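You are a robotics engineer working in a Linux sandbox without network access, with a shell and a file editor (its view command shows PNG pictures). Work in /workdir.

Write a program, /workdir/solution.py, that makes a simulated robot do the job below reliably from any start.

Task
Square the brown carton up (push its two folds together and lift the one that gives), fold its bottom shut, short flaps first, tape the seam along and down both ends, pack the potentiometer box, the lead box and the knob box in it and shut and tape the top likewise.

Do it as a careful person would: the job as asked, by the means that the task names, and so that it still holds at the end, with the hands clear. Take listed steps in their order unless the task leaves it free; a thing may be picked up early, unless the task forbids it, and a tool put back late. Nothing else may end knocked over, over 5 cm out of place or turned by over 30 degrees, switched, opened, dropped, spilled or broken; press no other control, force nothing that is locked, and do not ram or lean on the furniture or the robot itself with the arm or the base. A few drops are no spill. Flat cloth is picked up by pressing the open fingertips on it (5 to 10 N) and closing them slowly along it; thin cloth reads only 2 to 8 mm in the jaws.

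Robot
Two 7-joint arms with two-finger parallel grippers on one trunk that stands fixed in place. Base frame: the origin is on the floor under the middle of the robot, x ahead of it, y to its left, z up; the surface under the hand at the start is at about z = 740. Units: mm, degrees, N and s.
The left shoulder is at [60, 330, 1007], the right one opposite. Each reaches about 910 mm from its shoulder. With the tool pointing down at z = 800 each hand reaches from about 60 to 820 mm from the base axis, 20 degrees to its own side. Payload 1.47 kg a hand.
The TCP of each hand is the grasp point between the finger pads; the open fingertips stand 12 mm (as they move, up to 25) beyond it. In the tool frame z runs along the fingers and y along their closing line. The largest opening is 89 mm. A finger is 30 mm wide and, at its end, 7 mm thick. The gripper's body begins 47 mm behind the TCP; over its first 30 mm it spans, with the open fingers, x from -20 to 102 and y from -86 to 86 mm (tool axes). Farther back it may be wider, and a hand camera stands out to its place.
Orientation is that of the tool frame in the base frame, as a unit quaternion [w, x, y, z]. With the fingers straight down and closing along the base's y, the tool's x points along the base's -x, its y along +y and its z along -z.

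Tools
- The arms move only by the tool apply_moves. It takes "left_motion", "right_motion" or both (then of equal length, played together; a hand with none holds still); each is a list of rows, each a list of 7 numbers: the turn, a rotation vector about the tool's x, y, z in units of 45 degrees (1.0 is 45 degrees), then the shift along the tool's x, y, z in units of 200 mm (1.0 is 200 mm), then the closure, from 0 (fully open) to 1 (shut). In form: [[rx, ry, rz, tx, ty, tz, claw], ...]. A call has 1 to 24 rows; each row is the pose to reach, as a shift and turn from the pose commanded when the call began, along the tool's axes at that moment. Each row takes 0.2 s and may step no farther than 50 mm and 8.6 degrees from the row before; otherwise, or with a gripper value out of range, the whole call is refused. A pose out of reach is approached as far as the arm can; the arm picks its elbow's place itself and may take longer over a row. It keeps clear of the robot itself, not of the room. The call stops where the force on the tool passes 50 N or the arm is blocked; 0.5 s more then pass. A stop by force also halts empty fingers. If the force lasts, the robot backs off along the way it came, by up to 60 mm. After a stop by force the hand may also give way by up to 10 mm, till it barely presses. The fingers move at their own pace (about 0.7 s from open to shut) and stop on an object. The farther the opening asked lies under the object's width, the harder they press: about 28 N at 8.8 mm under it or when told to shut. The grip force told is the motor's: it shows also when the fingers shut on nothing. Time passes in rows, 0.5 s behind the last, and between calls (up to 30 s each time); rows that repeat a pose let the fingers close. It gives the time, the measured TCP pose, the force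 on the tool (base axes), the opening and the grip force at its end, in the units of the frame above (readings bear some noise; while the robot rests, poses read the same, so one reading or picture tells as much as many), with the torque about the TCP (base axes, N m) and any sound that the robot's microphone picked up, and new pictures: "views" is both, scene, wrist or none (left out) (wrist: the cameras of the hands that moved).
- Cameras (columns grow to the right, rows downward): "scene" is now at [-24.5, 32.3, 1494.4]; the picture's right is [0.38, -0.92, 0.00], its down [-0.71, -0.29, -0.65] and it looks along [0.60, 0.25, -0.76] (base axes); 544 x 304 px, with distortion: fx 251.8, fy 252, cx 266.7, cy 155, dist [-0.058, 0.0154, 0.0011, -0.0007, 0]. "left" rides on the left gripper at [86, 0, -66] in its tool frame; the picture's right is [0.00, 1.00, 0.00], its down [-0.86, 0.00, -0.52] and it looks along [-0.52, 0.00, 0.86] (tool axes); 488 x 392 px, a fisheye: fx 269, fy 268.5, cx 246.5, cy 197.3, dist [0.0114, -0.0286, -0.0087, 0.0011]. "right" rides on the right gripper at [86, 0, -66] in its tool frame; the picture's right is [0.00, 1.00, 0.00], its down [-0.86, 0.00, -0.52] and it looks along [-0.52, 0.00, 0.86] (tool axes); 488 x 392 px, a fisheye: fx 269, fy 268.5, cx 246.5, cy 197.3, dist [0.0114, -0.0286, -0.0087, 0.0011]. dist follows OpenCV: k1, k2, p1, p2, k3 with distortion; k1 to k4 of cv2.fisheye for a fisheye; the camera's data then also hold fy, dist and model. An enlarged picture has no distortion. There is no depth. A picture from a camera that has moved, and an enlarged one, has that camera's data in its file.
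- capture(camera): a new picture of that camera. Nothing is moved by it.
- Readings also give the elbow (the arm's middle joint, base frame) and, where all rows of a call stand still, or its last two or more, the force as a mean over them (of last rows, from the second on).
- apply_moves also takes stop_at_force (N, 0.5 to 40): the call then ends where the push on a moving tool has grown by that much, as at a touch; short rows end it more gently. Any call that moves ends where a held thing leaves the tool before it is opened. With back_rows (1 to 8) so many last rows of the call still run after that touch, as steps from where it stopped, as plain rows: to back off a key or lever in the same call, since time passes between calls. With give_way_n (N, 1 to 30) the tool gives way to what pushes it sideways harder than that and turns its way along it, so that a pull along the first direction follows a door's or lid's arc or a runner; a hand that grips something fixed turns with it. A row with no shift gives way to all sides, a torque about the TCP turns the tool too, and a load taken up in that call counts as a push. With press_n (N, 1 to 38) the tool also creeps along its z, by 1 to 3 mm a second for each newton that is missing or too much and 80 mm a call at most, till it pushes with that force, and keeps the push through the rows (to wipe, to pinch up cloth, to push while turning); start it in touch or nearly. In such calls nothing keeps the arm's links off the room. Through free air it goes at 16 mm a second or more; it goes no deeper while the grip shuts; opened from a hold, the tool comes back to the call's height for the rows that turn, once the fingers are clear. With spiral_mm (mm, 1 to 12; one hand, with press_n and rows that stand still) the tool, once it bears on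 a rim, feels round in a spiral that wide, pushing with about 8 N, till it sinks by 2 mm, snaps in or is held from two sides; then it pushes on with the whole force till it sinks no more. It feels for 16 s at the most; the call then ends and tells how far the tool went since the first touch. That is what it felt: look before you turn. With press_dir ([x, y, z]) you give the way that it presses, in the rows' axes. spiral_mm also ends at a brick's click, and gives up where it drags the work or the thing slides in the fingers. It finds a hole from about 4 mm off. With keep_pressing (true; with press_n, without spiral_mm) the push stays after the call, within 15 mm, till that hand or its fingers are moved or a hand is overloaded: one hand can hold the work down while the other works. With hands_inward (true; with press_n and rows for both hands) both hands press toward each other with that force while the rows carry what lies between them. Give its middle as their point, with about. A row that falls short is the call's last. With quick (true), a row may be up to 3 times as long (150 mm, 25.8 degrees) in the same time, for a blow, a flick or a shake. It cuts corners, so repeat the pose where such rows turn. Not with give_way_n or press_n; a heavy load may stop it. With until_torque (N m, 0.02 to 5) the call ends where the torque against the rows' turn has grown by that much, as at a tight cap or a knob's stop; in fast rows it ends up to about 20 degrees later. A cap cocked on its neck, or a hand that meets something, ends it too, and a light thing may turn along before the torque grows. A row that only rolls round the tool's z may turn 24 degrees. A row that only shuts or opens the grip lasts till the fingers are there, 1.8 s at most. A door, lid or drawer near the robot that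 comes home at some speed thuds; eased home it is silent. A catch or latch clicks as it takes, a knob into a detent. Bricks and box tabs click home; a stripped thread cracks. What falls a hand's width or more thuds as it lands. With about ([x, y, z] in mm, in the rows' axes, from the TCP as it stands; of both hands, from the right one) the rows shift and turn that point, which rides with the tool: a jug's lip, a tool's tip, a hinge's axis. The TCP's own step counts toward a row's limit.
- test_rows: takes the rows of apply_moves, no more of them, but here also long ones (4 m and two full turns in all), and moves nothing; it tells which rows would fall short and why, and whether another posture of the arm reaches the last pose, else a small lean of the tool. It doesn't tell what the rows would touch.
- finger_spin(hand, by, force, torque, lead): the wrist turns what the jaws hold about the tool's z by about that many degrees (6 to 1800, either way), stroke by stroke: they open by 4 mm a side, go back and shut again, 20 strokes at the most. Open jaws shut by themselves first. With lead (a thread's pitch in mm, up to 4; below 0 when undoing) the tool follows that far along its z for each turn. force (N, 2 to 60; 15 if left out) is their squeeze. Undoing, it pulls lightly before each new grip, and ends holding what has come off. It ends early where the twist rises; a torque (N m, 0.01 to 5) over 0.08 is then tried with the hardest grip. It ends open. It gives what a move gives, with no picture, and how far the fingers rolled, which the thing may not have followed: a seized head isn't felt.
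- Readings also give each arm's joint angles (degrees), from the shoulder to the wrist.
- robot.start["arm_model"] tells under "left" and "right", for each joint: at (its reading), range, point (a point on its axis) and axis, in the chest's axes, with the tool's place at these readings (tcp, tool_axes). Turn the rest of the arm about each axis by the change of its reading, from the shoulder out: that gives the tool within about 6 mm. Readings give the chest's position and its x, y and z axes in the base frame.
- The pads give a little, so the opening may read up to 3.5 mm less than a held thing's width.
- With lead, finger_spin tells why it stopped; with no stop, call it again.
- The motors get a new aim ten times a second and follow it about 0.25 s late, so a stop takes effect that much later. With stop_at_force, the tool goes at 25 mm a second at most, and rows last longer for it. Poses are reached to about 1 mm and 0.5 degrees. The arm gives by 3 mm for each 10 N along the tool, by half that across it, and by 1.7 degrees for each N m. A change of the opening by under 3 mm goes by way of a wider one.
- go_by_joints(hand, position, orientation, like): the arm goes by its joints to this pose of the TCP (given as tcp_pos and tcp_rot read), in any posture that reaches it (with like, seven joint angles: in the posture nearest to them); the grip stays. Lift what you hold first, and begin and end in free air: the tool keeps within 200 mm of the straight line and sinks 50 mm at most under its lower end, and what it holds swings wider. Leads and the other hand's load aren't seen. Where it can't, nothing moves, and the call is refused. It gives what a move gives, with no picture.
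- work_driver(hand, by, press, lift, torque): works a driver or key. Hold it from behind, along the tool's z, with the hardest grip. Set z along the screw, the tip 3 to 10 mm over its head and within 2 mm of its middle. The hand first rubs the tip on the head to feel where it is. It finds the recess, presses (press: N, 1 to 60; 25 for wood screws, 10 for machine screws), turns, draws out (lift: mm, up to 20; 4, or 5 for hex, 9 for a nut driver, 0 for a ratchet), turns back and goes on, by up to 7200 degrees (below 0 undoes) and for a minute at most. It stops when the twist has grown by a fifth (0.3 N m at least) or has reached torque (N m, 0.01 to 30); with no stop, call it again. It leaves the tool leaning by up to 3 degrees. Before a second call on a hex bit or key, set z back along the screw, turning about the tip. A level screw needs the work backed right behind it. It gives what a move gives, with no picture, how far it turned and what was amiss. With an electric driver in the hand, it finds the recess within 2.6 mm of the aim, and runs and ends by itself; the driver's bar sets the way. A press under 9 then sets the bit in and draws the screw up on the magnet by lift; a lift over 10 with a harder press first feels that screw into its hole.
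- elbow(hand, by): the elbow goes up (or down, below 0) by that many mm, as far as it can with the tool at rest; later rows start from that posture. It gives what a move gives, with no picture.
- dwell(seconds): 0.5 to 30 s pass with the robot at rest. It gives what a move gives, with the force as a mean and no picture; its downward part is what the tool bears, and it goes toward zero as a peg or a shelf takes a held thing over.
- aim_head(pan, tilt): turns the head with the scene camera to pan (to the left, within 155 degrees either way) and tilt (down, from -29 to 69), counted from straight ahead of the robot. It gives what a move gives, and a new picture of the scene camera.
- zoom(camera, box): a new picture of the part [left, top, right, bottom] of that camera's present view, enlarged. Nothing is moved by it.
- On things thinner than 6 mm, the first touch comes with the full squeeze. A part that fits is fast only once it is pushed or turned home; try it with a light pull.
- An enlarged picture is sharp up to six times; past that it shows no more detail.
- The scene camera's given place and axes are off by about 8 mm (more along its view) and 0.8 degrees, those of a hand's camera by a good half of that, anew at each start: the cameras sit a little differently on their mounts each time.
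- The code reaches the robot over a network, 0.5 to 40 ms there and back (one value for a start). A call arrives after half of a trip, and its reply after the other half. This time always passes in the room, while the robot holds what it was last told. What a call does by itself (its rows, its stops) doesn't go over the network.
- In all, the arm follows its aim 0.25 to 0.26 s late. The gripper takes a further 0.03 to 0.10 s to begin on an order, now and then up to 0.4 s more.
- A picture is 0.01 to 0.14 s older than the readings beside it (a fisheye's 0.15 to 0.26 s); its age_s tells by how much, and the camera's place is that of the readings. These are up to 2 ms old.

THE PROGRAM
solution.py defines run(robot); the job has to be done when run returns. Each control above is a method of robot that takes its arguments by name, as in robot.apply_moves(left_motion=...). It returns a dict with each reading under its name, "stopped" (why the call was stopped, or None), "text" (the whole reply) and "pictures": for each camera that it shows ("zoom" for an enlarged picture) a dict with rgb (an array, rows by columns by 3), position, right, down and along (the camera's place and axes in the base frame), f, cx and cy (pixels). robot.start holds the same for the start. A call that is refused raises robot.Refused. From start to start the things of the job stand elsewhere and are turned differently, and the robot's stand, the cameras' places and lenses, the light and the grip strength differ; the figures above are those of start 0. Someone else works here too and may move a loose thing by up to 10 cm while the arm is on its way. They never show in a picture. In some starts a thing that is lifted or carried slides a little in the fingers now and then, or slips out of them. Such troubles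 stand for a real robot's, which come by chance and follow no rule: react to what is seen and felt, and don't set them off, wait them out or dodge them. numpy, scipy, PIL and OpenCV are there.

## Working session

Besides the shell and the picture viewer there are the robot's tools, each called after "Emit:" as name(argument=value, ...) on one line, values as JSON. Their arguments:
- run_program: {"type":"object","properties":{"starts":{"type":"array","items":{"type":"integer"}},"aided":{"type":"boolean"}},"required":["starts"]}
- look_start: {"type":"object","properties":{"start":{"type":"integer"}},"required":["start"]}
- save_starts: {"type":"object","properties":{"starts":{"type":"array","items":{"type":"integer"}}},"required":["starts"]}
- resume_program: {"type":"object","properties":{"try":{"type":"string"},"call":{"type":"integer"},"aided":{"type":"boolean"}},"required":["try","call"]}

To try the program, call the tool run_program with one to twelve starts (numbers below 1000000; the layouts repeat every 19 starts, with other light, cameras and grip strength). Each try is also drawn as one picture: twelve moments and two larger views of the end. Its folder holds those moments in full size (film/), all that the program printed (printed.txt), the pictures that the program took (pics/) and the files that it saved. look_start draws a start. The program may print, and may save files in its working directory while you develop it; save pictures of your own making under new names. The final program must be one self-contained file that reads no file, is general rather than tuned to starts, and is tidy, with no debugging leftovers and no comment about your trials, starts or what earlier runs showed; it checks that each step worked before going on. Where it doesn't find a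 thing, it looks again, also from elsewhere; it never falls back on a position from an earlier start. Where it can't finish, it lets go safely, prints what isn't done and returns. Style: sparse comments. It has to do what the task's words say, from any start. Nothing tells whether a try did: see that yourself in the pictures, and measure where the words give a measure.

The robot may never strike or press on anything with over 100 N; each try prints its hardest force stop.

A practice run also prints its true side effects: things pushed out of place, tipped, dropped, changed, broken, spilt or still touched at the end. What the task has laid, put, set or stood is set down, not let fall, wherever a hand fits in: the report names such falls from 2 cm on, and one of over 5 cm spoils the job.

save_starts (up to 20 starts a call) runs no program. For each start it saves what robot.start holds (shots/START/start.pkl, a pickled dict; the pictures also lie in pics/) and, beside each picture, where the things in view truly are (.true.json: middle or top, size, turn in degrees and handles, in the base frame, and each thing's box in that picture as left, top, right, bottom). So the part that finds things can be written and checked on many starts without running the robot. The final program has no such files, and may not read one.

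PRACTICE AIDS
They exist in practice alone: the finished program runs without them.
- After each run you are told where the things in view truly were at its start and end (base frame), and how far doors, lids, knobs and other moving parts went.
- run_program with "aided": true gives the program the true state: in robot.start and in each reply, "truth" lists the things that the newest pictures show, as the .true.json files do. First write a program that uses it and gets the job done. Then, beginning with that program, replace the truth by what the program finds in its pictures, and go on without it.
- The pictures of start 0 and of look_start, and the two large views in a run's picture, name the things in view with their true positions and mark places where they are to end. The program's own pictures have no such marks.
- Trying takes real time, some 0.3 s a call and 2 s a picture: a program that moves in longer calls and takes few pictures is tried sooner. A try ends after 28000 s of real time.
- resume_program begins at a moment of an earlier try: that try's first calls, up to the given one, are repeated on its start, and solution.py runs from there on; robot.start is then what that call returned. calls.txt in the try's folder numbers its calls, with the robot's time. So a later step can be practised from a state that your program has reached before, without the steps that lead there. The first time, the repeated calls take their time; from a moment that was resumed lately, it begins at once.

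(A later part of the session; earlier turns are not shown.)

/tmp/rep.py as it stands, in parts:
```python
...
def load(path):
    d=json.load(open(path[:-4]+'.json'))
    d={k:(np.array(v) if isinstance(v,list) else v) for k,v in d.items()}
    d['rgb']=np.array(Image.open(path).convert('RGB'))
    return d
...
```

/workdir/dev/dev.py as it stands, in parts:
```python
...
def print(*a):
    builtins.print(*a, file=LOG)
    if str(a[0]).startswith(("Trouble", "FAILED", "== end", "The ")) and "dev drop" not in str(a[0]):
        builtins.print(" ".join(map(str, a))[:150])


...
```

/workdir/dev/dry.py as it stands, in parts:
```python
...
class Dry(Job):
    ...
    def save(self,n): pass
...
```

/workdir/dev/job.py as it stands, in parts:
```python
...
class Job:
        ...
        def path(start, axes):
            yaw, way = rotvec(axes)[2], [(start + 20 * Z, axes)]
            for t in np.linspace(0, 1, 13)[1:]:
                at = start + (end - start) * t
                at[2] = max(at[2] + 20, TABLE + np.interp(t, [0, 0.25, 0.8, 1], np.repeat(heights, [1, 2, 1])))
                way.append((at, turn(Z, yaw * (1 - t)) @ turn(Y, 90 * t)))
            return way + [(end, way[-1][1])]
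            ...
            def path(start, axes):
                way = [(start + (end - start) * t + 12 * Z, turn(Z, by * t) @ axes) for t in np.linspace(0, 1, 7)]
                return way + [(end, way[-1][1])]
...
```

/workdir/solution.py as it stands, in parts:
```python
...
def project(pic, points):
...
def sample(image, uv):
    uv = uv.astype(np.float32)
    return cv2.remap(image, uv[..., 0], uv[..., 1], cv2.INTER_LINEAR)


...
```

View /tmp/top.png

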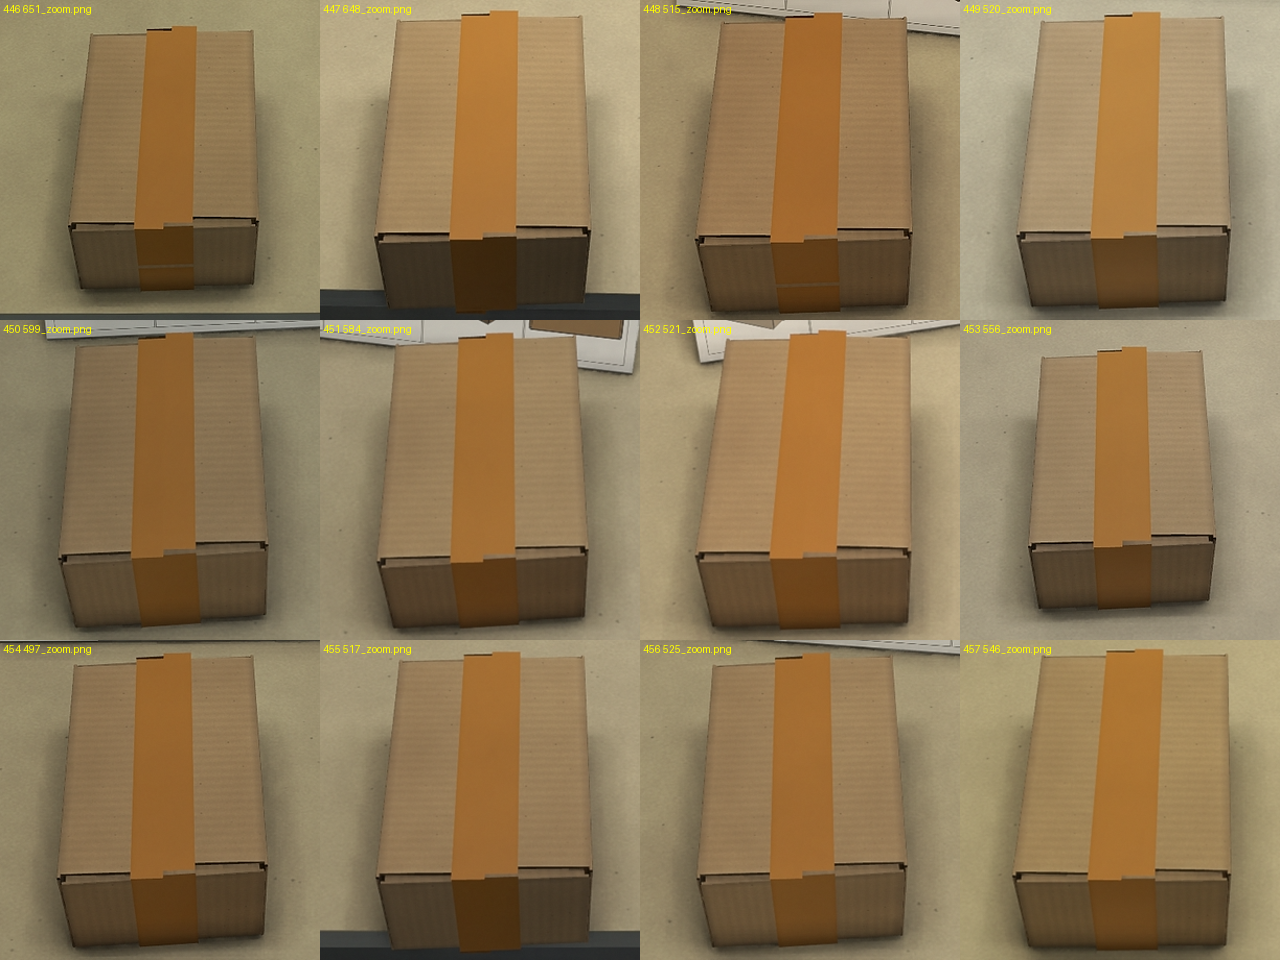

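View /tmp/far.png

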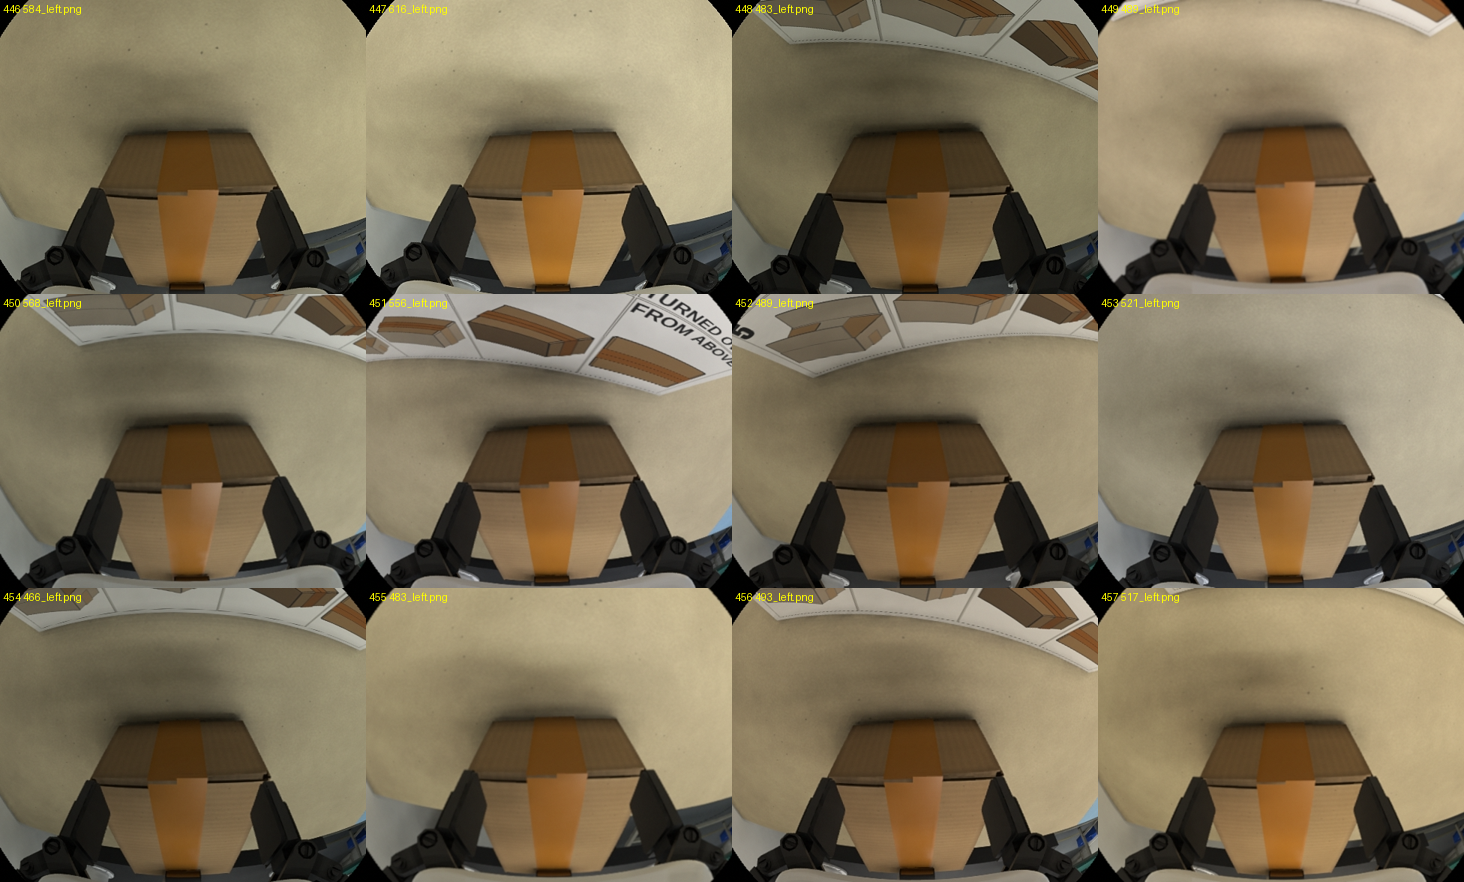

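View /tmp/in.png

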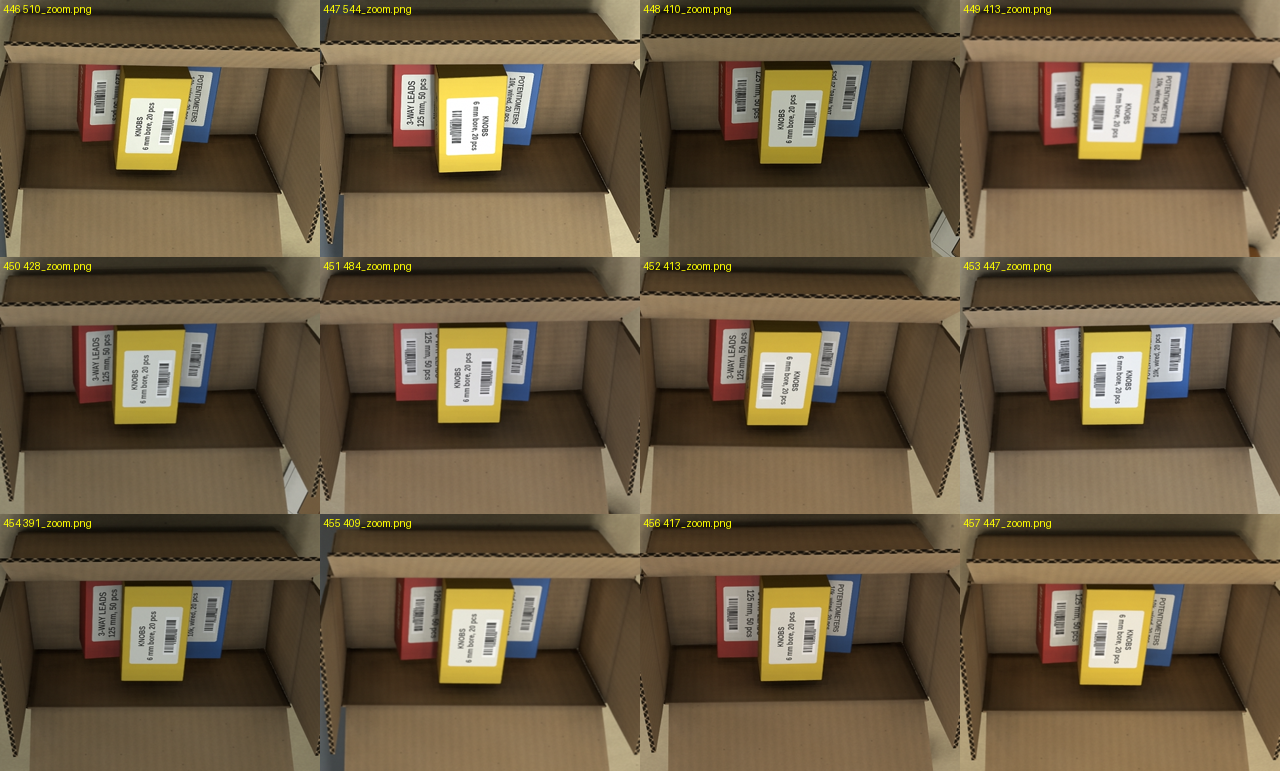

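```bash
cd /workdir; grep -n "can't be seen all along" -B42 -A25 solution.py | head -170; head -3 runs/093_start447/calls.txt; ls runs/093_start447/pics | grep png | sort -n | tr '\n' ' '
```

```text
1402-            for x in (85, 60, 35):
1403-                run.roll((x, 52.8, 90, 7, 82))
1404-            if "rip" not in A.heard:
1405-                raise Failed("no tape comes off the roll")
1406-            self.flaps[:] = 90
1407-            A.move(frame=F, left=aside)
1408-            self.stand_back("left")
1409-            for x, phi in ((10, 74), (-15, 64), (-40, 54), (-65, 46), (-85, 42)):
1410-                run.roll((x, 52.8, 90, 6, phi))
1411-            A.prepare("left", from_above([framed(F, w) for w in behind]))
1412-            A.hover(frame=F, left=behind[:3])
1413-            begun = self.shows_tape(self.eyes.look("left"), F, [114, 0, 16], [114, 0, 40])
1414-            # held down at its far end, the carton neither tips nor slides as the roller rounds the near edge
1415-            A.hover(frame=F, left=behind[3:4], mm=15)
1416-            for z in range(48, 32, -3):
1417-                A.move(frame=F, left=[far_end(96, 0, z)] * 3, mm=4)
1418-                if A.force("left")[2] > 9:
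1419-                    break
1420-            run.offset[0] = min(run.offset[0] + 2, 1)
1421-            run.roll((-100, 52.8, 90, 4.5, 42))
1422-            run.roll((-110, 52.8, 90, 4, 42), (-110, 52.8, 120, 4, 42))
1423-            run.roll((-113.7, 48.8, 150, 4, 42))
1424-            run.roll((-113.7, 48.8, 180, 4, 42), (-113.7, 44, 180, 4, 42))
1425-            for z in (36, 26, 16):
1426-                run.roll((-113.7, z, 180, 4.5, 42))
1427-            self.laid = begun
1428-            run.finish()
1429-        finally:
1430-            run.leave()
1431-        A.back_out("left")
1432-        self.stand_back("left")
1433-        self.put_gun()
1434-
1435-    def tape(self):
1436-        if not self.laid:
1437-            self.lay_tape()
1438-        begun, self.laid = self.laid, False
1439-        self.see_standing((1, 1, 10, 10))
1440-        if self.flaps[2:].min() < 60:
1441-            raise Failed("the tape doesn't hold the flaps down")
1442-        pic, F = self.eyes.close_up(placed(lambda: self.shape, self.carton), 10), frame_at(self.carton, self.middle)
1443-        if not (begun and self.shows_tape(pic, F, [-102, 0, 53], [102, 0, 53]) and self.shows_tape(pic, F, [-114, 0, 16], [-114, 0, 40])):
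1444:            raise Failed("the tape can't be seen all along the seam and down both ends")
1445-
1446-    def shows_tape(self, pic, frame, start, end):
1447-        """Whether a line on the carton is of a deeper brown than the card on both sides of it."""
1448-        line = np.linspace(start, end, 25)
1449-        tints = [sample(pic["tint"], project(pic, (line + y * Y) @ frame[1].T + frame[0])[None])[0, :, :2].sum(1) for y in (-42, -8, 8, 42)]
1450-        contrast = np.minimum(tints[1] - tints[0], tints[2] - tints[3])
1451-        return np.mean(contrast > 0.25) > 0.85
1452-
1453-    def seal(self):
1454-        try:
1455-            self.attempt(self.tape, tries=8)
1456-        finally:
1457-            self.attempt(self.tidy_gun)
1458-
1459-    def splay(self):
1460-        """Bends the long top flaps outward, so that the hand fits in."""
1461-        A = self.arms
1462-        self.see_standing((5, 5, 15, 15))
1463-
1464-        def spread(a, off=0.0, up=0.0):
1465-            return {h: on_flap(77 * s * Y + (51 + up) * Z, -s * Y, a, np.interp(a, [0, 70], [62, 52]), leaning(s * Y, 27), off)
1466-                    for h, s in SIDE.items()}
1467-        F = self.approach(both(spread(0, -50, 110), spread(0, 14, 50), spread(75), spread(35, 0, 90)), ON_BOTTOM)
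1468-        A.move(frame=F, **both(spread(0, 14), *[spread(a) for a in np.linspace(0, 75, 11)]), stop_at_force=20)
1469-        self.flaps[2:] = -40
1 5.4 s go_by_joints
2 7.5 s go_by_joints
3 11.8 s go_by_joints
000_left.png 000_right.png 000_scene.png 008_scene.png 009_scene.png 010_left.png 011_right.png 016_zoom.png 017_zoom.png 019_zoom.png 020_zoom.png 023_left.png 024_right.png 028_scene.png 029_zoom.png 030_scene.png 031_zoom.png 032_scene.png 033_zoom.png 034_zoom.png 035_scene.png 040_zoom.png 053_zoom.png 054_scene.png 059_zoom.png 072_zoom.png 077_zoom.png 096_zoom.png 097_zoom.png 102_zoom.png 116_zoom.png 121_zoom.png 133_zoom.png 138_zoom.png 150_zoom.png 151_zoom.png 156_zoom.png 166_zoom.png 167_zoom.png 171_zoom.png 178_zoom.png 179_zoom.png 180_zoom.png 184_right.png 185_zoom.png 191_zoom.png 195_zoom.png 225_left.png 262_zoom.png 263_zoom.png 264_zoom.png 265_zoom.png 266_zoom.png 269_right.png 270_zoom.png 276_zoom.png 280_zoom.png 310_left.png 339_zoom.png 340_zoom.png 341_zoom.png 342_zoom.png 346_zoom.png 358_zoom.png 359_scene.png 360_zoom.png 364_zoom.png 375_zoom.png 380_zoom.png 392_zoom.png 393_zoom.png 397_zoom.png 405_zoom.png 406_zoom.png 407_left.png 408_zoom.png 409_right.png 410_zoom.png 411_scene.png 412_zoom.png 413_scene.png 414_zoom.png 415_left.png 416_left.png 417_zoom.png 418_scene.png 419_zoom.png 424_left.png 425_zoom.png 430_zoom.png 438_zoom.png 439_left.png 440_zoom.png 441_zoom.png 442_left.png 443_zoom.png 444_right.png 445_zoom.png 446_scene.png 447_zoom.png 448_left.png 449_left.png 450_zoom.png 451_scene.png 452_zoom.png 457_left.png 458_zoom.png 465_zoom.png 466_left.png 467_zoom.png 468_right.png 469_zoom.png 470_scene.png 471_zoom.png 472_left.png 473_left.png 474_zoom.png 475_scene.png 476_zoom.png 481_left.png 482_zoom.png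 483_zoom.png 487_scene.png 488_zoom.png 489_left.png 490_left.png 491_zoom.png 492_scene.png 493_zoom.png 498_left.png 499_zoom.png 504_zoom.png 512_zoom.png 513_left.png 514_zoom.png 515_zoom.png 516_left.png 517_zoom.png 518_right.png 519_zoom.png 520_scene.png 521_zoom.png 522_left.png 523_left.png 524_zoom.png 529_left.png 530_zoom.png 535_zoom.png 542_zoom.png 543_left.png 544_zoom.png 545_zoom.png 549_zoom.png 557_zoom.png 558_zoom.png 563_zoom.png 572_zoom.png 573_zoom.png 574_zoom.png 577_right.png 578_zoom.png 585_zoom.png 588_zoom.png 616_left.png 647_zoom.png 648_zoom.png 649_zoom.png 
```

```bash
cat > /tmp/chk3.py <<'E'
import sys,glob,os,json
import numpy as np
from PIL import Image, ImageDraw
K=lambda f:int(os.path.basename(f).split('_')[0])
def pos(f):
    j=json.load(open(f[:-3]+'json')); return np.array(j.get('position') or j.get('pos')), np.array(j['along'])
tiles=[]
for d in sorted(glob.glob(f'/workdir/runs/{sys.argv[1]}_start*')):
    L=sorted(glob.glob(d+'/pics/*_left.png'),key=K); Zs=sorted(glob.glob(d+'/pics/*_zoom.png'),key=K)
    p0,a0=pos(L[-1])
    far=[f for f in L if abs(pos(f)[0][2]-p0[2])<80 and np.linalg.norm(pos(f)[0][:2]-p0[:2])<70 and pos(f)[1]@a0>0.97 and 150<K(f)]
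    nxt=lambda f:[z for z in Zs if K(z)>K(f)]
    far=[f for f in far if nxt(f) and K(nxt(f)[0])-K(f)>12]
    print(d[-3:],[K(f) for f in far])
    for f in far[:-1]:
        if K(far[-1])-K(f)<120: continue
        z=nxt(f)[1]
        a=Image.open(z).convert('RGB'); w,h=a.size; a=a.crop((w//2-h//2+30,0,w//2+h//2-30,h)).resize((200,250))
        b=Image.open(f).convert('RGB').crop((124,130,364,392)).resize((200,250))
        t=Image.new('RGB',(400,250)); t.paste(a,(0,0)); t.paste(b,(200,0))
        ImageDraw.Draw(t).text((3,3),f'{d[-3:]} {K(z)} / {K(f)}',fill=(255,255,0)); tiles.append(t)
o=Image.new('RGB',(1600,250*((len(tiles)+3)//4)))
for k,t in enumerate(tiles): o.paste(t,(k%4*400,k//4*250))
o.save(f'/tmp/bot{sys.argv[1]}.png')
E
python3 /tmp/chk3.py 093; python3 /tmp/chk3.py 092; ls -la /tmp/bot09*.png
```

```text
446 [240, 584]
447 [225, 310, 616]
448 [220, 483]
449 [225, 489]
450 [222, 568]
451 [245, 556]
452 [222, 489]
453 [254, 521]
454 [206, 466]
455 [222, 483]
456 [223, 493]
457 [238, 517]
434 [223, 502]
435 [209, 471]
436 [255, 521]
437 [227, 497]
438 [223, 506]
439 [221, 483]
440 [219, 479]
441 [245, 501]
442 [224, 493]
443 [375, 666]
444 [224, 488]
445 [224, 523]
-rw-r--r-- 1 agent agent 1352266 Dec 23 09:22 /tmp/bot092.png
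-rw-r--r-- 1 agent agent 1486253 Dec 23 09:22 /tmp/bot093.png
```

View /tmp/bot093.png

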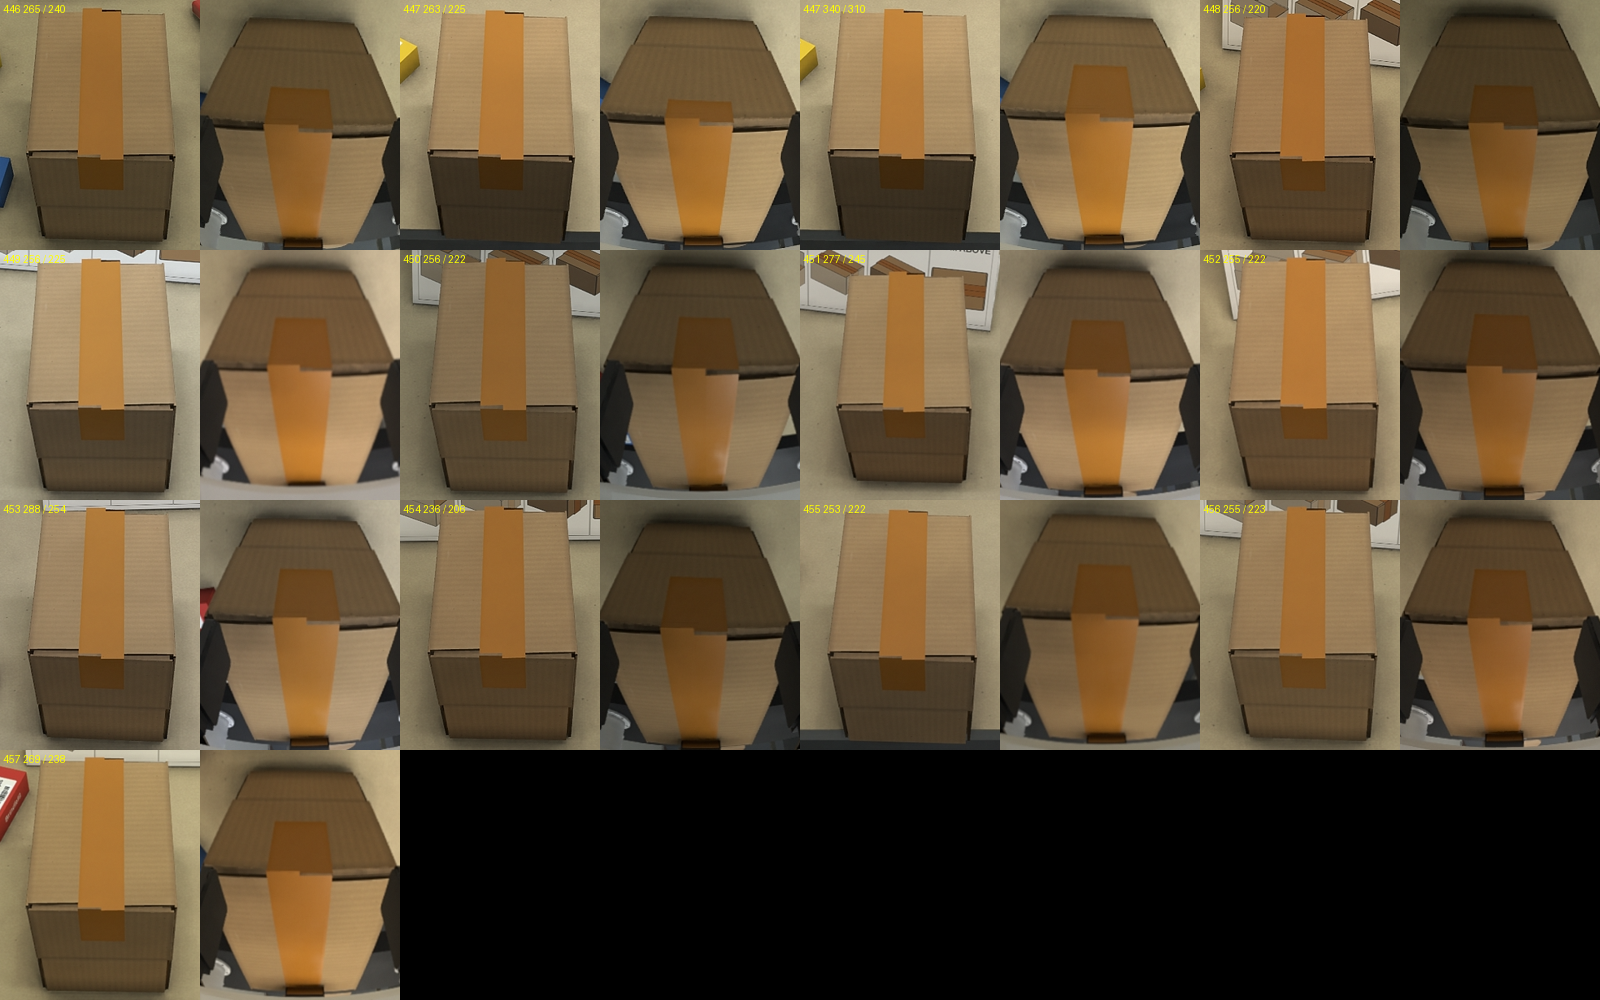

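View /tmp/bot092.png

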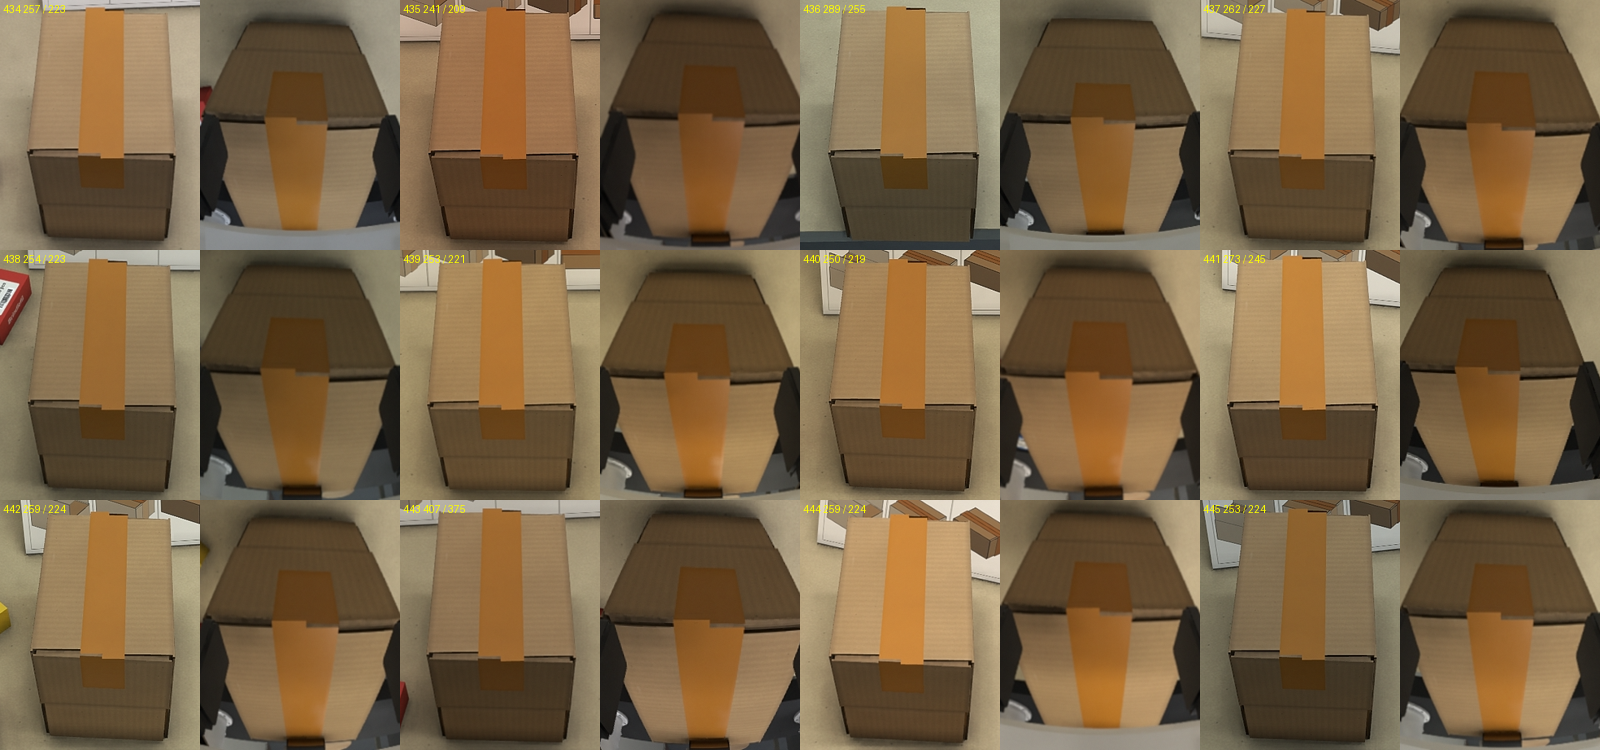

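```bash
cd /workdir; sed -n 1365,1402p solution.py
cat > /tmp/leg.py <<'E'
import sys,glob,os,json
import numpy as np, cv2
sys.path.insert(0,'/workdir')
from PIL import Image, ImageDraw
import solution as S
K=lambda f:int(os.path.basename(f).split('_')[0])
f='/workdir/runs/093_start446/pics/240_left.json'
print(json.load(open(f)))
E
python3 /tmp/leg.py
```

```text
        self.release_gun()

    def release_gun(self):
        A = self.arms
        self.held = self.shown = None
        A.sync("right")
        p, R = A.cmd["right"]
        away = np.clip(HIGH - p[2], 40, 110) * Z + 70 * R[:, 2] * [1, 1, 0] * (p[2] < 800)
        A.move(right=[(p, R, closure(60))] * 3 + [(p + 40 * Z + 0.15 * away * [1, 1, 0],), (p + away, R, 0.0)], mm=20, loosely=True)
        A.jump_upright("right", READY["right"], OUTWARD["right"], 15)

    def lay_tape(self):
        """Rolls the tape up the far wall, along the seam and down the near wall."""
        A = self.arms
        if self.astray:
            self.tidy_gun()
        self.straighten(18)
        self.pick_gun()
        lean, upright, rest = leaning(X, -35), tool(-Z, X), self.flaps[2:].min()

        def hold(a, press=0.0):
            return on_tips([-60, 0, 53 + 54 * math.cos(math.radians(a)) - press], lean, min(154 - 108 * math.sin(math.radians(a)), 89))

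        def far_end(x, y, z):
            return np.array([x, y, z + tip(89)]), upright, 0.0
        aside = [moved(hold(90), [-15, 0, 40]), moved(hold(90), [-15, 150, 90])]
        behind = [far_end(75, 170, 150), far_end(137, 120, 110), far_end(137, 0, 90), far_end(96, 0, 70), far_end(96, 0, 48)]
        F = self.approach({"left": [moved(hold(rest), 90 * Z), moved(hold(rest), 30 * Z), hold(90), *aside]}, self.middle)
        A.move(frame=F, left=[moved(hold(rest), 10 * Z), *[hold(a) for a in np.linspace(rest, 90, 6)], hold(90, 5)], mm=8, stop_at_force=25)
        run = TapeRun(self, F)
        try:
            run.come_in()
            run.roll((113.7, TAIL, 0, 3, 88))
            for z in (TAIL, 24, 42):
                run.roll((113.7, z, 0, 5, 88))
            run.roll((113.7, 48.8, 0, 5, 88), (113.7, 48.8, 30, 5, 87), (110, 52.8, 60, 5, 86))
            run.roll((110, 52.8, 90, 6, 85), (105, 52.8, 90, 6, 84))
            for x in (85, 60, 35):
{'position': [737.8, 22.7, 1032.0], 'right': [-0.0039, -1.0, -0.0011], 'down': [-0.8567, 0.0028, 0.5159], 'along': [-0.5159, 0.0029, -0.8567], 'f': 269.0, 'cx': 246.5, 'cy': 197.3, 'fy': 268.5, 'dist': [0.0114, -0.0286, -0.0087, 0.0011], 'model': 'fisheye', 'age_s': 0.214}
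```

```bash
cd /workdir; grep -n "TAIL\b" solution.py | head -3; grep -n "ON_BOTTOM *[,=]" solution.py | head -3; grep -n "self.middle *=" solution.py
cat > /tmp/leg.py <<'E'
import sys,glob,os,json
import numpy as np, cv2
sys.path.insert(0,'/workdir')
from PIL import Image
import solution as S
pics={'093':{446:240,447:310,448:220,449:225,450:222,451:245,452:222,453:254,454:206,455:222,456:223,457:238},
'092':{434:223,435:209,436:255,437:227,438:223,439:221,440:219,441:245,442:224,443:375,444:224,445:224}}
top=740+S.ON_FLAPS+53 if hasattr(S,'ON_FLAPS') else 921
print('top',top)
for run,dd in pics.items():
  for s,n in list(dd.items())+([(447,225)] if run=='093' else []):
    f=f'/workdir/runs/{run}_start{s}/pics/{n:03d}_left'
    j=json.load(open(f+'.json')); j={k:(np.array(v) if isinstance(v,list) and k!='dist' else v) for k,v in j.items()}
    im=np.asarray(Image.open(f+'.png').convert('RGB')).astype(np.float32)+4
    lum=np.log(im.max(2)); tint=np.log(im[...,0]/im[...,2])
    y=j['position'][1]
    xs=np.arange(560,700,0.5); P=np.c_[xs,np.full_like(xs,y+10),np.full_like(xs,top)]
    v=S.sample(lum,S.project(j,P)[None])[0]; g=v[:-6]-v[6:]; xe=xs[g.argmax()+3]
    zs=np.arange(top-8,top-95,-0.5); P=np.c_[np.full_like(zs,xe),np.full_like(zs,y),zs]
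    t=S.sample(cv2.GaussianBlur(tint,(0,0),1),S.project(j,P)[None])[0]; g=t[:-10]-t[10:]
    print(s,n,'edge x',xe,'far leg mm',round(top-zs[g.argmax()+5]))
E
python3 /tmp/leg.py
```

```text
762:TAIL = 6
1397:            run.roll((113.7, TAIL, 0, 3, 88))
1398:            for z in (TAIL, 24, 42):
761:ON_FLAPS, ON_END, ON_BOTTOM = 126.0, 113.7, 53.0
1080:        self.middle, self.flaps = ON_BOTTOM, np.zeros(4)
top 919.0
446 240 edge x 692.5 far leg mm 14
447 310 edge x 641.5 far leg mm 56
448 220 edge x 694.5 far leg mm 10
449 225 edge x 688.0 far leg mm 10
450 222 edge x 692.0 far leg mm 14
451 245 edge x 667.5 far leg mm 13
452 222 edge x 692.0 far leg mm 10
453 254 edge x 689.0 far leg mm 10
454 206 edge x 693.0 far leg mm 16
455 222 edge x 641.5 far leg mm 58
456 223 edge x 692.0 far leg mm 10
457 238 edge x 690.0 far leg mm 10
447 225 edge x 641.0 far leg mm 17
434 223 edge x 685.5 far leg mm 10
435 209 edge x 693.5 far leg mm 12
436 255 edge x 641.5 far leg mm 35
437 227 edge x 694.0 far leg mm 10
438 223 edge x 628.5 far leg mm 58
439 221 edge x 689.0 far leg mm 18
440 219 edge x 689.0 far leg mm 12
441 245 edge x 696.5 far leg mm 10
442 224 edge x 690.0 far leg mm 10
443 375 edge x 693.5 far leg mm 10
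444 224 edge x 668.5 far leg mm 23
445 224 edge x 690.5 far leg mm 16
```

```bash
cd /workdir; sed -i 's/xs=np.arange(560,700,0.5)/xs=np.arange(j["position"][0]-135,j["position"][0]-85,0.5)/' /tmp/leg.py; python3 /tmp/leg.py
```

```text
top 919.0
446 240 edge x 626.3 far leg mm 38
447 310 edge x 641.6 far leg mm 56
448 220 edge x 626.0 far leg mm 40
449 225 edge x 627.2 far leg mm 54
450 222 edge x 628.2 far leg mm 58
451 245 edge x 603.8 far leg mm 56
452 222 edge x 628.0 far leg mm 60
453 254 edge x 627.1 far leg mm 56
454 206 edge x 624.4 far leg mm 57
455 222 edge x 641.7 far leg mm 57
456 223 edge x 628.5 far leg mm 56
457 238 edge x 624.9 far leg mm 56
447 225 edge x 640.9 far leg mm 17
434 223 edge x 625.3 far leg mm 52
435 209 edge x 632.2 far leg mm 56
436 255 edge x 641.4 far leg mm 35
437 227 edge x 627.9 far leg mm 58
438 223 edge x 628.4 far leg mm 58
439 221 edge x 624.8 far leg mm 54
440 219 edge x 622.1 far leg mm 58
441 245 edge x 634.5 far leg mm 54
442 224 edge x 625.3 far leg mm 58
443 375 edge x 627.1 far leg mm 62
444 224 edge x 611.0 far leg mm 52
445 224 edge x 630.1 far leg mm 56
```

```bash
cd /workdir; grep -n "^class TapeRun" solution.py; sed -n '/^class TapeRun/,/^class Job/p' solution.py | head -150; ls dev; sed -n 195,226p runs/093_start447/calls.txt
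```

```text
1631:class TapeRun:
class TapeRun:
    """Guides the held gun's roller over the carton by feel. A station is x, z, the face's normal, the push and the handle's angle."""

    def __init__(self, job, frame):
        self.job, self.arms, self.frame = job, job.arms, frame
        self.offset, self.free, self.at = np.zeros(3), np.zeros(3), None

    def pose(self, x, z, facing, push, phi):
        n = turn(Y, -facing) @ X
        return self.job.hand_for(rolling_at([x, 0, z] + 12 * n - push * give(phi) @ n + self.offset, phi))

    def come_in(self):
        A, F, show = self.arms, self.frame, self.job.hand_for(ON_SHOW)
        way = [moved(self.pose(90, 90, 0, 0, 72), -120 * Y), self.pose(126, 75, 0, 0, 76), self.pose(126, 35, 0, 0, 86), self.pose(126, TAIL, 0, 0, 88)]
        ahead = [self.pose(*s) for s in ((110, 53, 90, 6, 85), (-85, 53, 90, 6, 42), (-114, 45, 180, 4, 42), (-114, TAIL, 180, 4, 42),
                                         (-125, TAIL, 180, 0, 60), (-135, 100, 180, 0, 60))]
        A.prepare("right", [show, *[framed(F, w) for w in way + ahead], show])
        A.hover(frame=F, right=way[:2], mm=30, deg=6, holding=True)
        self.at = 126, 35, 0, 0, 86
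        A.hover(frame=F, right=way[2:], mm=15, deg=4, holding=True)
        A.call("dwell", seconds=1)
        self.free, A.heard = A.force("right"), ""

    def roll(self, *stations):
        A = self.arms
        x, z, facing, push, phi = self.at = stations[-1]
        n = turn(Y, -facing) @ X
        least = 1.5 if facing % 90 else push - 1.7
        for _ in range(12):
            A.move(frame=self.frame, right=[self.pose(*s) for s in (*stations, self.at)], mm=5, deg=3, holding=True, stop_at_force=20)
            force, stations = (A.force("right") - self.free) @ self.frame[1], [self.at]
            felt, contact = force @ n, math.degrees(math.atan2(force[2], force[0]))
            # a push that lags behind the face's normal means that the roller isn't round the edge yet
            if z > 43 and (x > 100 and force[0] > 3.5 and facing - contact > 35 or x < -100 and force[2] > 2.5 and facing - contact > 22):
                self.offset += 3 * turn(Y, -contact - 20) @ Z
                continue
            self.offset += np.clip(0.8 * (felt - push) * (n @ give(phi) @ n), -4, 4) * n
            if least < felt < push + 3:
                return
        raise Failed("the roller doesn't meet the carton")

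    def finish(self):
        """Rolls on as far as the arm has room by its shoulder, then tilts the blade into the tape."""
        A, end = self.arms, TAIL
        try:
            self.roll((-113.7, end, 180, 4.5, 42))
        except Slipped:
            raise
        except Failed:
            end += 10
        A.heard = ""
        for phi in range(46, 67, 4):
            blade = (rolling_at(np.zeros(3), phi)[1] @ (BLADE - ROLLER))[0]
            self.at = -113.7 - max(blade - 12, 0), end, 180, 4, phi
            A.move(frame=self.frame, right=[self.pose(*self.at)] * 2, mm=4, deg=3, holding=True, stop_at_force=10)
            if "snap" in A.heard:
                return

    def leave(self):
        """Lifts the gun off and over the carton, which also tears an uncut tape on the blade."""
        if self.at is not None:
            x, z, facing, _, phi = self.at
            x, phi = x + 16 * math.cos(math.radians(facing)), np.clip(phi, 58, 76)
            self.offset[2] = max(self.offset[2], -3)
            way = [self.pose(x, z + 16 * (0 < facing <= 90), facing, 0, phi), self.pose(x, 100, facing, 0, phi)]
            if x > 0:
                way.append(moved(self.pose(90, 100, 0, 0, 72), -140 * Y))
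            self.arms.move(frame=self.frame, right=way, mm=10, holding=True)
            self.arms.forget("right")


def run(robot):
    job = Job(robot)
    steps = [("finding the things", job.attempt, job.survey),
             ("squaring the carton up", job.attempt, job.square),
             ("standing it on end", job.stand_up),
             ("folding the bottom shut", job.shut, 168),
             ("taping the bottom", job.seal),
             ("turning the carton over", job.turn_over),
             ("packing the three boxes", job.fill),
             ("folding the top shut", job.shut, 112),
             ("taping the top", job.seal)]
    for done, (_, step, *args) in enumerate(steps):
        try:
            step(*args)
        except Failed as trouble:
            print(f"Stopped, since {trouble}. Not done: {', '.join(name for name, *_ in steps[done:])}.")
            return
    print("The carton is packed and taped.")
core.py
dbg.py
dev.py
dry.py
e1.py
e2.py
e_flaps.py
ed.py
exp_square.py
eyes.py
final.py
job.py
job2.py
job3.py
kin.py
last.sh
mk.sh
mont.py
off.py
old
plan.py
run.py
see.py
x.py
195 363.0 s apply_moves
196 364.3 s apply_moves
197 365.6 s apply_moves
198 366.7 s apply_moves
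199 367.6 s apply_moves
200 368.5 s apply_moves
201 369.4 s apply_moves
202 370.4 s apply_moves
203 371.3 s apply_moves
204 372.2 s apply_moves
205 373.3 s apply_moves
206 374.4 s apply_moves
207 375.7 s apply_moves
208 377.1 s apply_moves
209 378.4 s apply_moves
210 379.9 s apply_moves
211 381.4 s apply_moves
212 384.3 s apply_moves
213 387.4 s apply_moves
214 390.5 s apply_moves
215 391.4 s apply_moves
216 394.6 s go_by_joints
217 397.3 s apply_moves
218 398.2 s go_by_joints
219 401.9 s apply_moves
220 405.7 s apply_moves
221 407.6 s apply_moves
222 410.6 s apply_moves
223 413.8 s apply_moves
224 417.1 s go_by_joints
225 417.1 s zoom
226 417.3 s zoom
```

```bash
cd /workdir; cat dev/mk.sh; cat dev/final.py; grep -n "^def \|^class " dev/dev.py; sed -n 1,40p dev/dev.py; grep -n -E "^(ROLLER|BLADE|GUN|ON_SHOW|GRIP|ROLL)|def give|def rolling_at" -A6 solution.py | head -90
```

```text
#!/bin/bash
# mk.sh 'stage();stage()' [state file]   ('all' = whole job)
cd /workdir
ST="$1"; [ "$ST" = all ] && ST='attempt(job.survey);attempt(job.square);stand_up();shut(168);seal();turn_over();fill();shut(112);seal()'
cat dev/core.py dev/kin.py dev/see.py dev/eyes.py dev/job.py dev/job2.py dev/job3.py dev/run.py dev/dev.py $(ls dev/x.py 2>/dev/null) > solution.py
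S=None; [ -n "$2" ] && S="\"$(cat $2)\""
printf '\n\ndef run(robot):\n    dev_run(robot, %s, %s)\n' "$(python3 -c "import sys;print(sys.argv[1].split(';'))" "$ST")" "$S" >> solution.py
python3 -m py_compile solution.py && python3 -m pyflakes solution.py 2>/dev/null | grep -v "redefinition of unused 'run'" | head
"""Builds the final solution.py from the dev files, without the dev-only calls."""
import re, ast, subprocess
DEV = r"(note|state|snap|note_grip|note_roll|note_tape|where|peep)\("
HEAD = '''"""Squares a flat carton up, folds and tapes its bottom, packs three boxes in it, and folds and tapes its top.

Things are found by fitting their outlines to colour edges in the pictures. Units: mm, degrees, N and s.
"""
'''
src = HEAD + "".join(open("/workdir/dev/%s.py" % n).read() for n in "core kin see eyes job job2 job3 run".split())
out = []
for line in src.split("\n"):
    if re.match(r"\s+" + DEV, line):
        continue
    assert not re.search(r"[ ;]" + DEV, line), line
    out.append(line)
src = "\n".join(out)
ast.parse(src)
open("/workdir/solution.py", "w").write(src)
print(len(out), "lines;", subprocess.run("python3 -m pyflakes /workdir/solution.py", shell=True, capture_output=True, text=True))
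7:def print(*a):
13:def note_tape(job, pic, frame, line, contrast):
22:def note(job, tag, values):
36:def state(job, tag):
41:def where(job):
51:def peep(job, c):
55:def dev_run(robot, stages, saved=None):
92:def overlay(pic, solids, im=None, col=(0, 255, 0)):
100:def truth(A):
107:def snap(job):
113:def note_grip(job, pic, solids, values, share, held):
123:def note_roll(job, x, z, facing, felt, offset, free):


import builtins
LOG = open("log.txt", "w", buffering=1)


def print(*a):
    builtins.print(*a, file=LOG)
    if str(a[0]).startswith(("Trouble", "FAILED", "== end", "The ")) and "dev drop" not in str(a[0]):
        builtins.print(" ".join(map(str, a))[:150])


def note_tape(job, pic, frame, line, contrast):
    print("tape at", line[0], "min %.2f med %.2f share %.2f" % (contrast.min(), np.median(contrast), np.mean(contrast > 0.15)))
    im = pic["rgb"].copy()
    for y in (-42, -8, 8, 42):
        for u, v in project(pic, (line[::4] + y * Y) @ frame[1].T + frame[0]):
            cv2.circle(im, (int(u), int(v)), 0, (0, 255, 0))
    cv2.imwrite("tape_%03d_%d.png" % (job.count[0], line[0][0]), im[..., ::-1])


def note(job, tag, values):
    T = truth(job.arms) if job.arms.now.get("truth") else {}
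    s = ""
    if "carton" in tag and "brown carton" in T and "brown carton back wall" in T:
        a, b = (np.array(T[n]["centre"]) for n in ("brown carton", "brown carton back wall"))
        s = " true %s front %s yaw %s" % ((a + b) / 2, a[:2], T["brown carton"]["yaw"])
    if "carton" in tag:
        s += "".join(" %s=%.0f" % ("".join(w[0] for w in n.split()[2:]), t["now"]) for n, t in sorted(T.items()) if "now" in t and (t["now"] or "wall" in n))
    for n in T:
        if "carton" not in tag and tag in n:
            s = " true %s %s %s" % (T[n]["centre"], T[n].get("yaw"), T[n].get("handles", ""))
    print("%s %s%s [%.2f]" % (tag, np.round(values, 1).tolist(), s, getattr(job.eyes, "share", 0)))


def state(job, tag):
    A = job.arms
    print("  %s t=%.0f" % (tag, A.now["clock"]), *["%s e%s F%s w%.0f" % (h[0], np.round(A.pos(h) - A.cmd[h][0]).astype(int).tolist(), A.force(h).tolist(), A.width(h)) for h in HANDS])


727:def rolling_at(roller, phi):
728-    """The gun's frame with its roller there and its handle raised by phi from pointing at the robot."""
729-    axes = turn(Y, phi) @ np.column_stack([X, Z, -Y])
730-    return roller - axes @ ROLLER, axes
731-
732-
733:def give(phi):
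734-    """How far the held gun's roller yields to a force, in mm a newton."""
735-    axes = rolling_at(ROLLER, phi)[1]
736-    return axes @ np.diag([0.4, 2.2, 0]) @ axes.T
737-
738-
739-def moved(waypoint, by):
--
765:ROLLER, BLADE = np.array([141.8, -51.5, 29]), np.array([129.3, -24.8, 29])
766-# the gun's frame in the hand's: held aslant, its handle's end bears on the gripper and can't sink
767:GRIP = leaning(X, -48).T @ [55, 17, -29] + 6 * Z, leaning(X, -48).T
768:ON_SHOW = rolling_at(np.array([500, -230, 900]), 80)
769:GUN_WAY = [(np.array([540, -330, 850.0]), tool(X - 0.7 * Z, X)), (np.array([520, -330, 1010.0]), tool(-Z, X)),
770-           (np.array([500, -300, 1030.0]), tool(-Z, -Y))]
771:GUN_POSES = [(gun_model, 0), (upset_gun_model, 0), (edgewise_gun_model(1, -21), 1), (edgewise_gun_model(1, 50), 1), (edgewise_gun_model(-1, -7), -1)]
772-ALL_ROUND = range(-180, 180, 10)
773-
774-
775-class Job:
776-    def __init__(self, robot):
777-        self.arms = Arms(robot)
```

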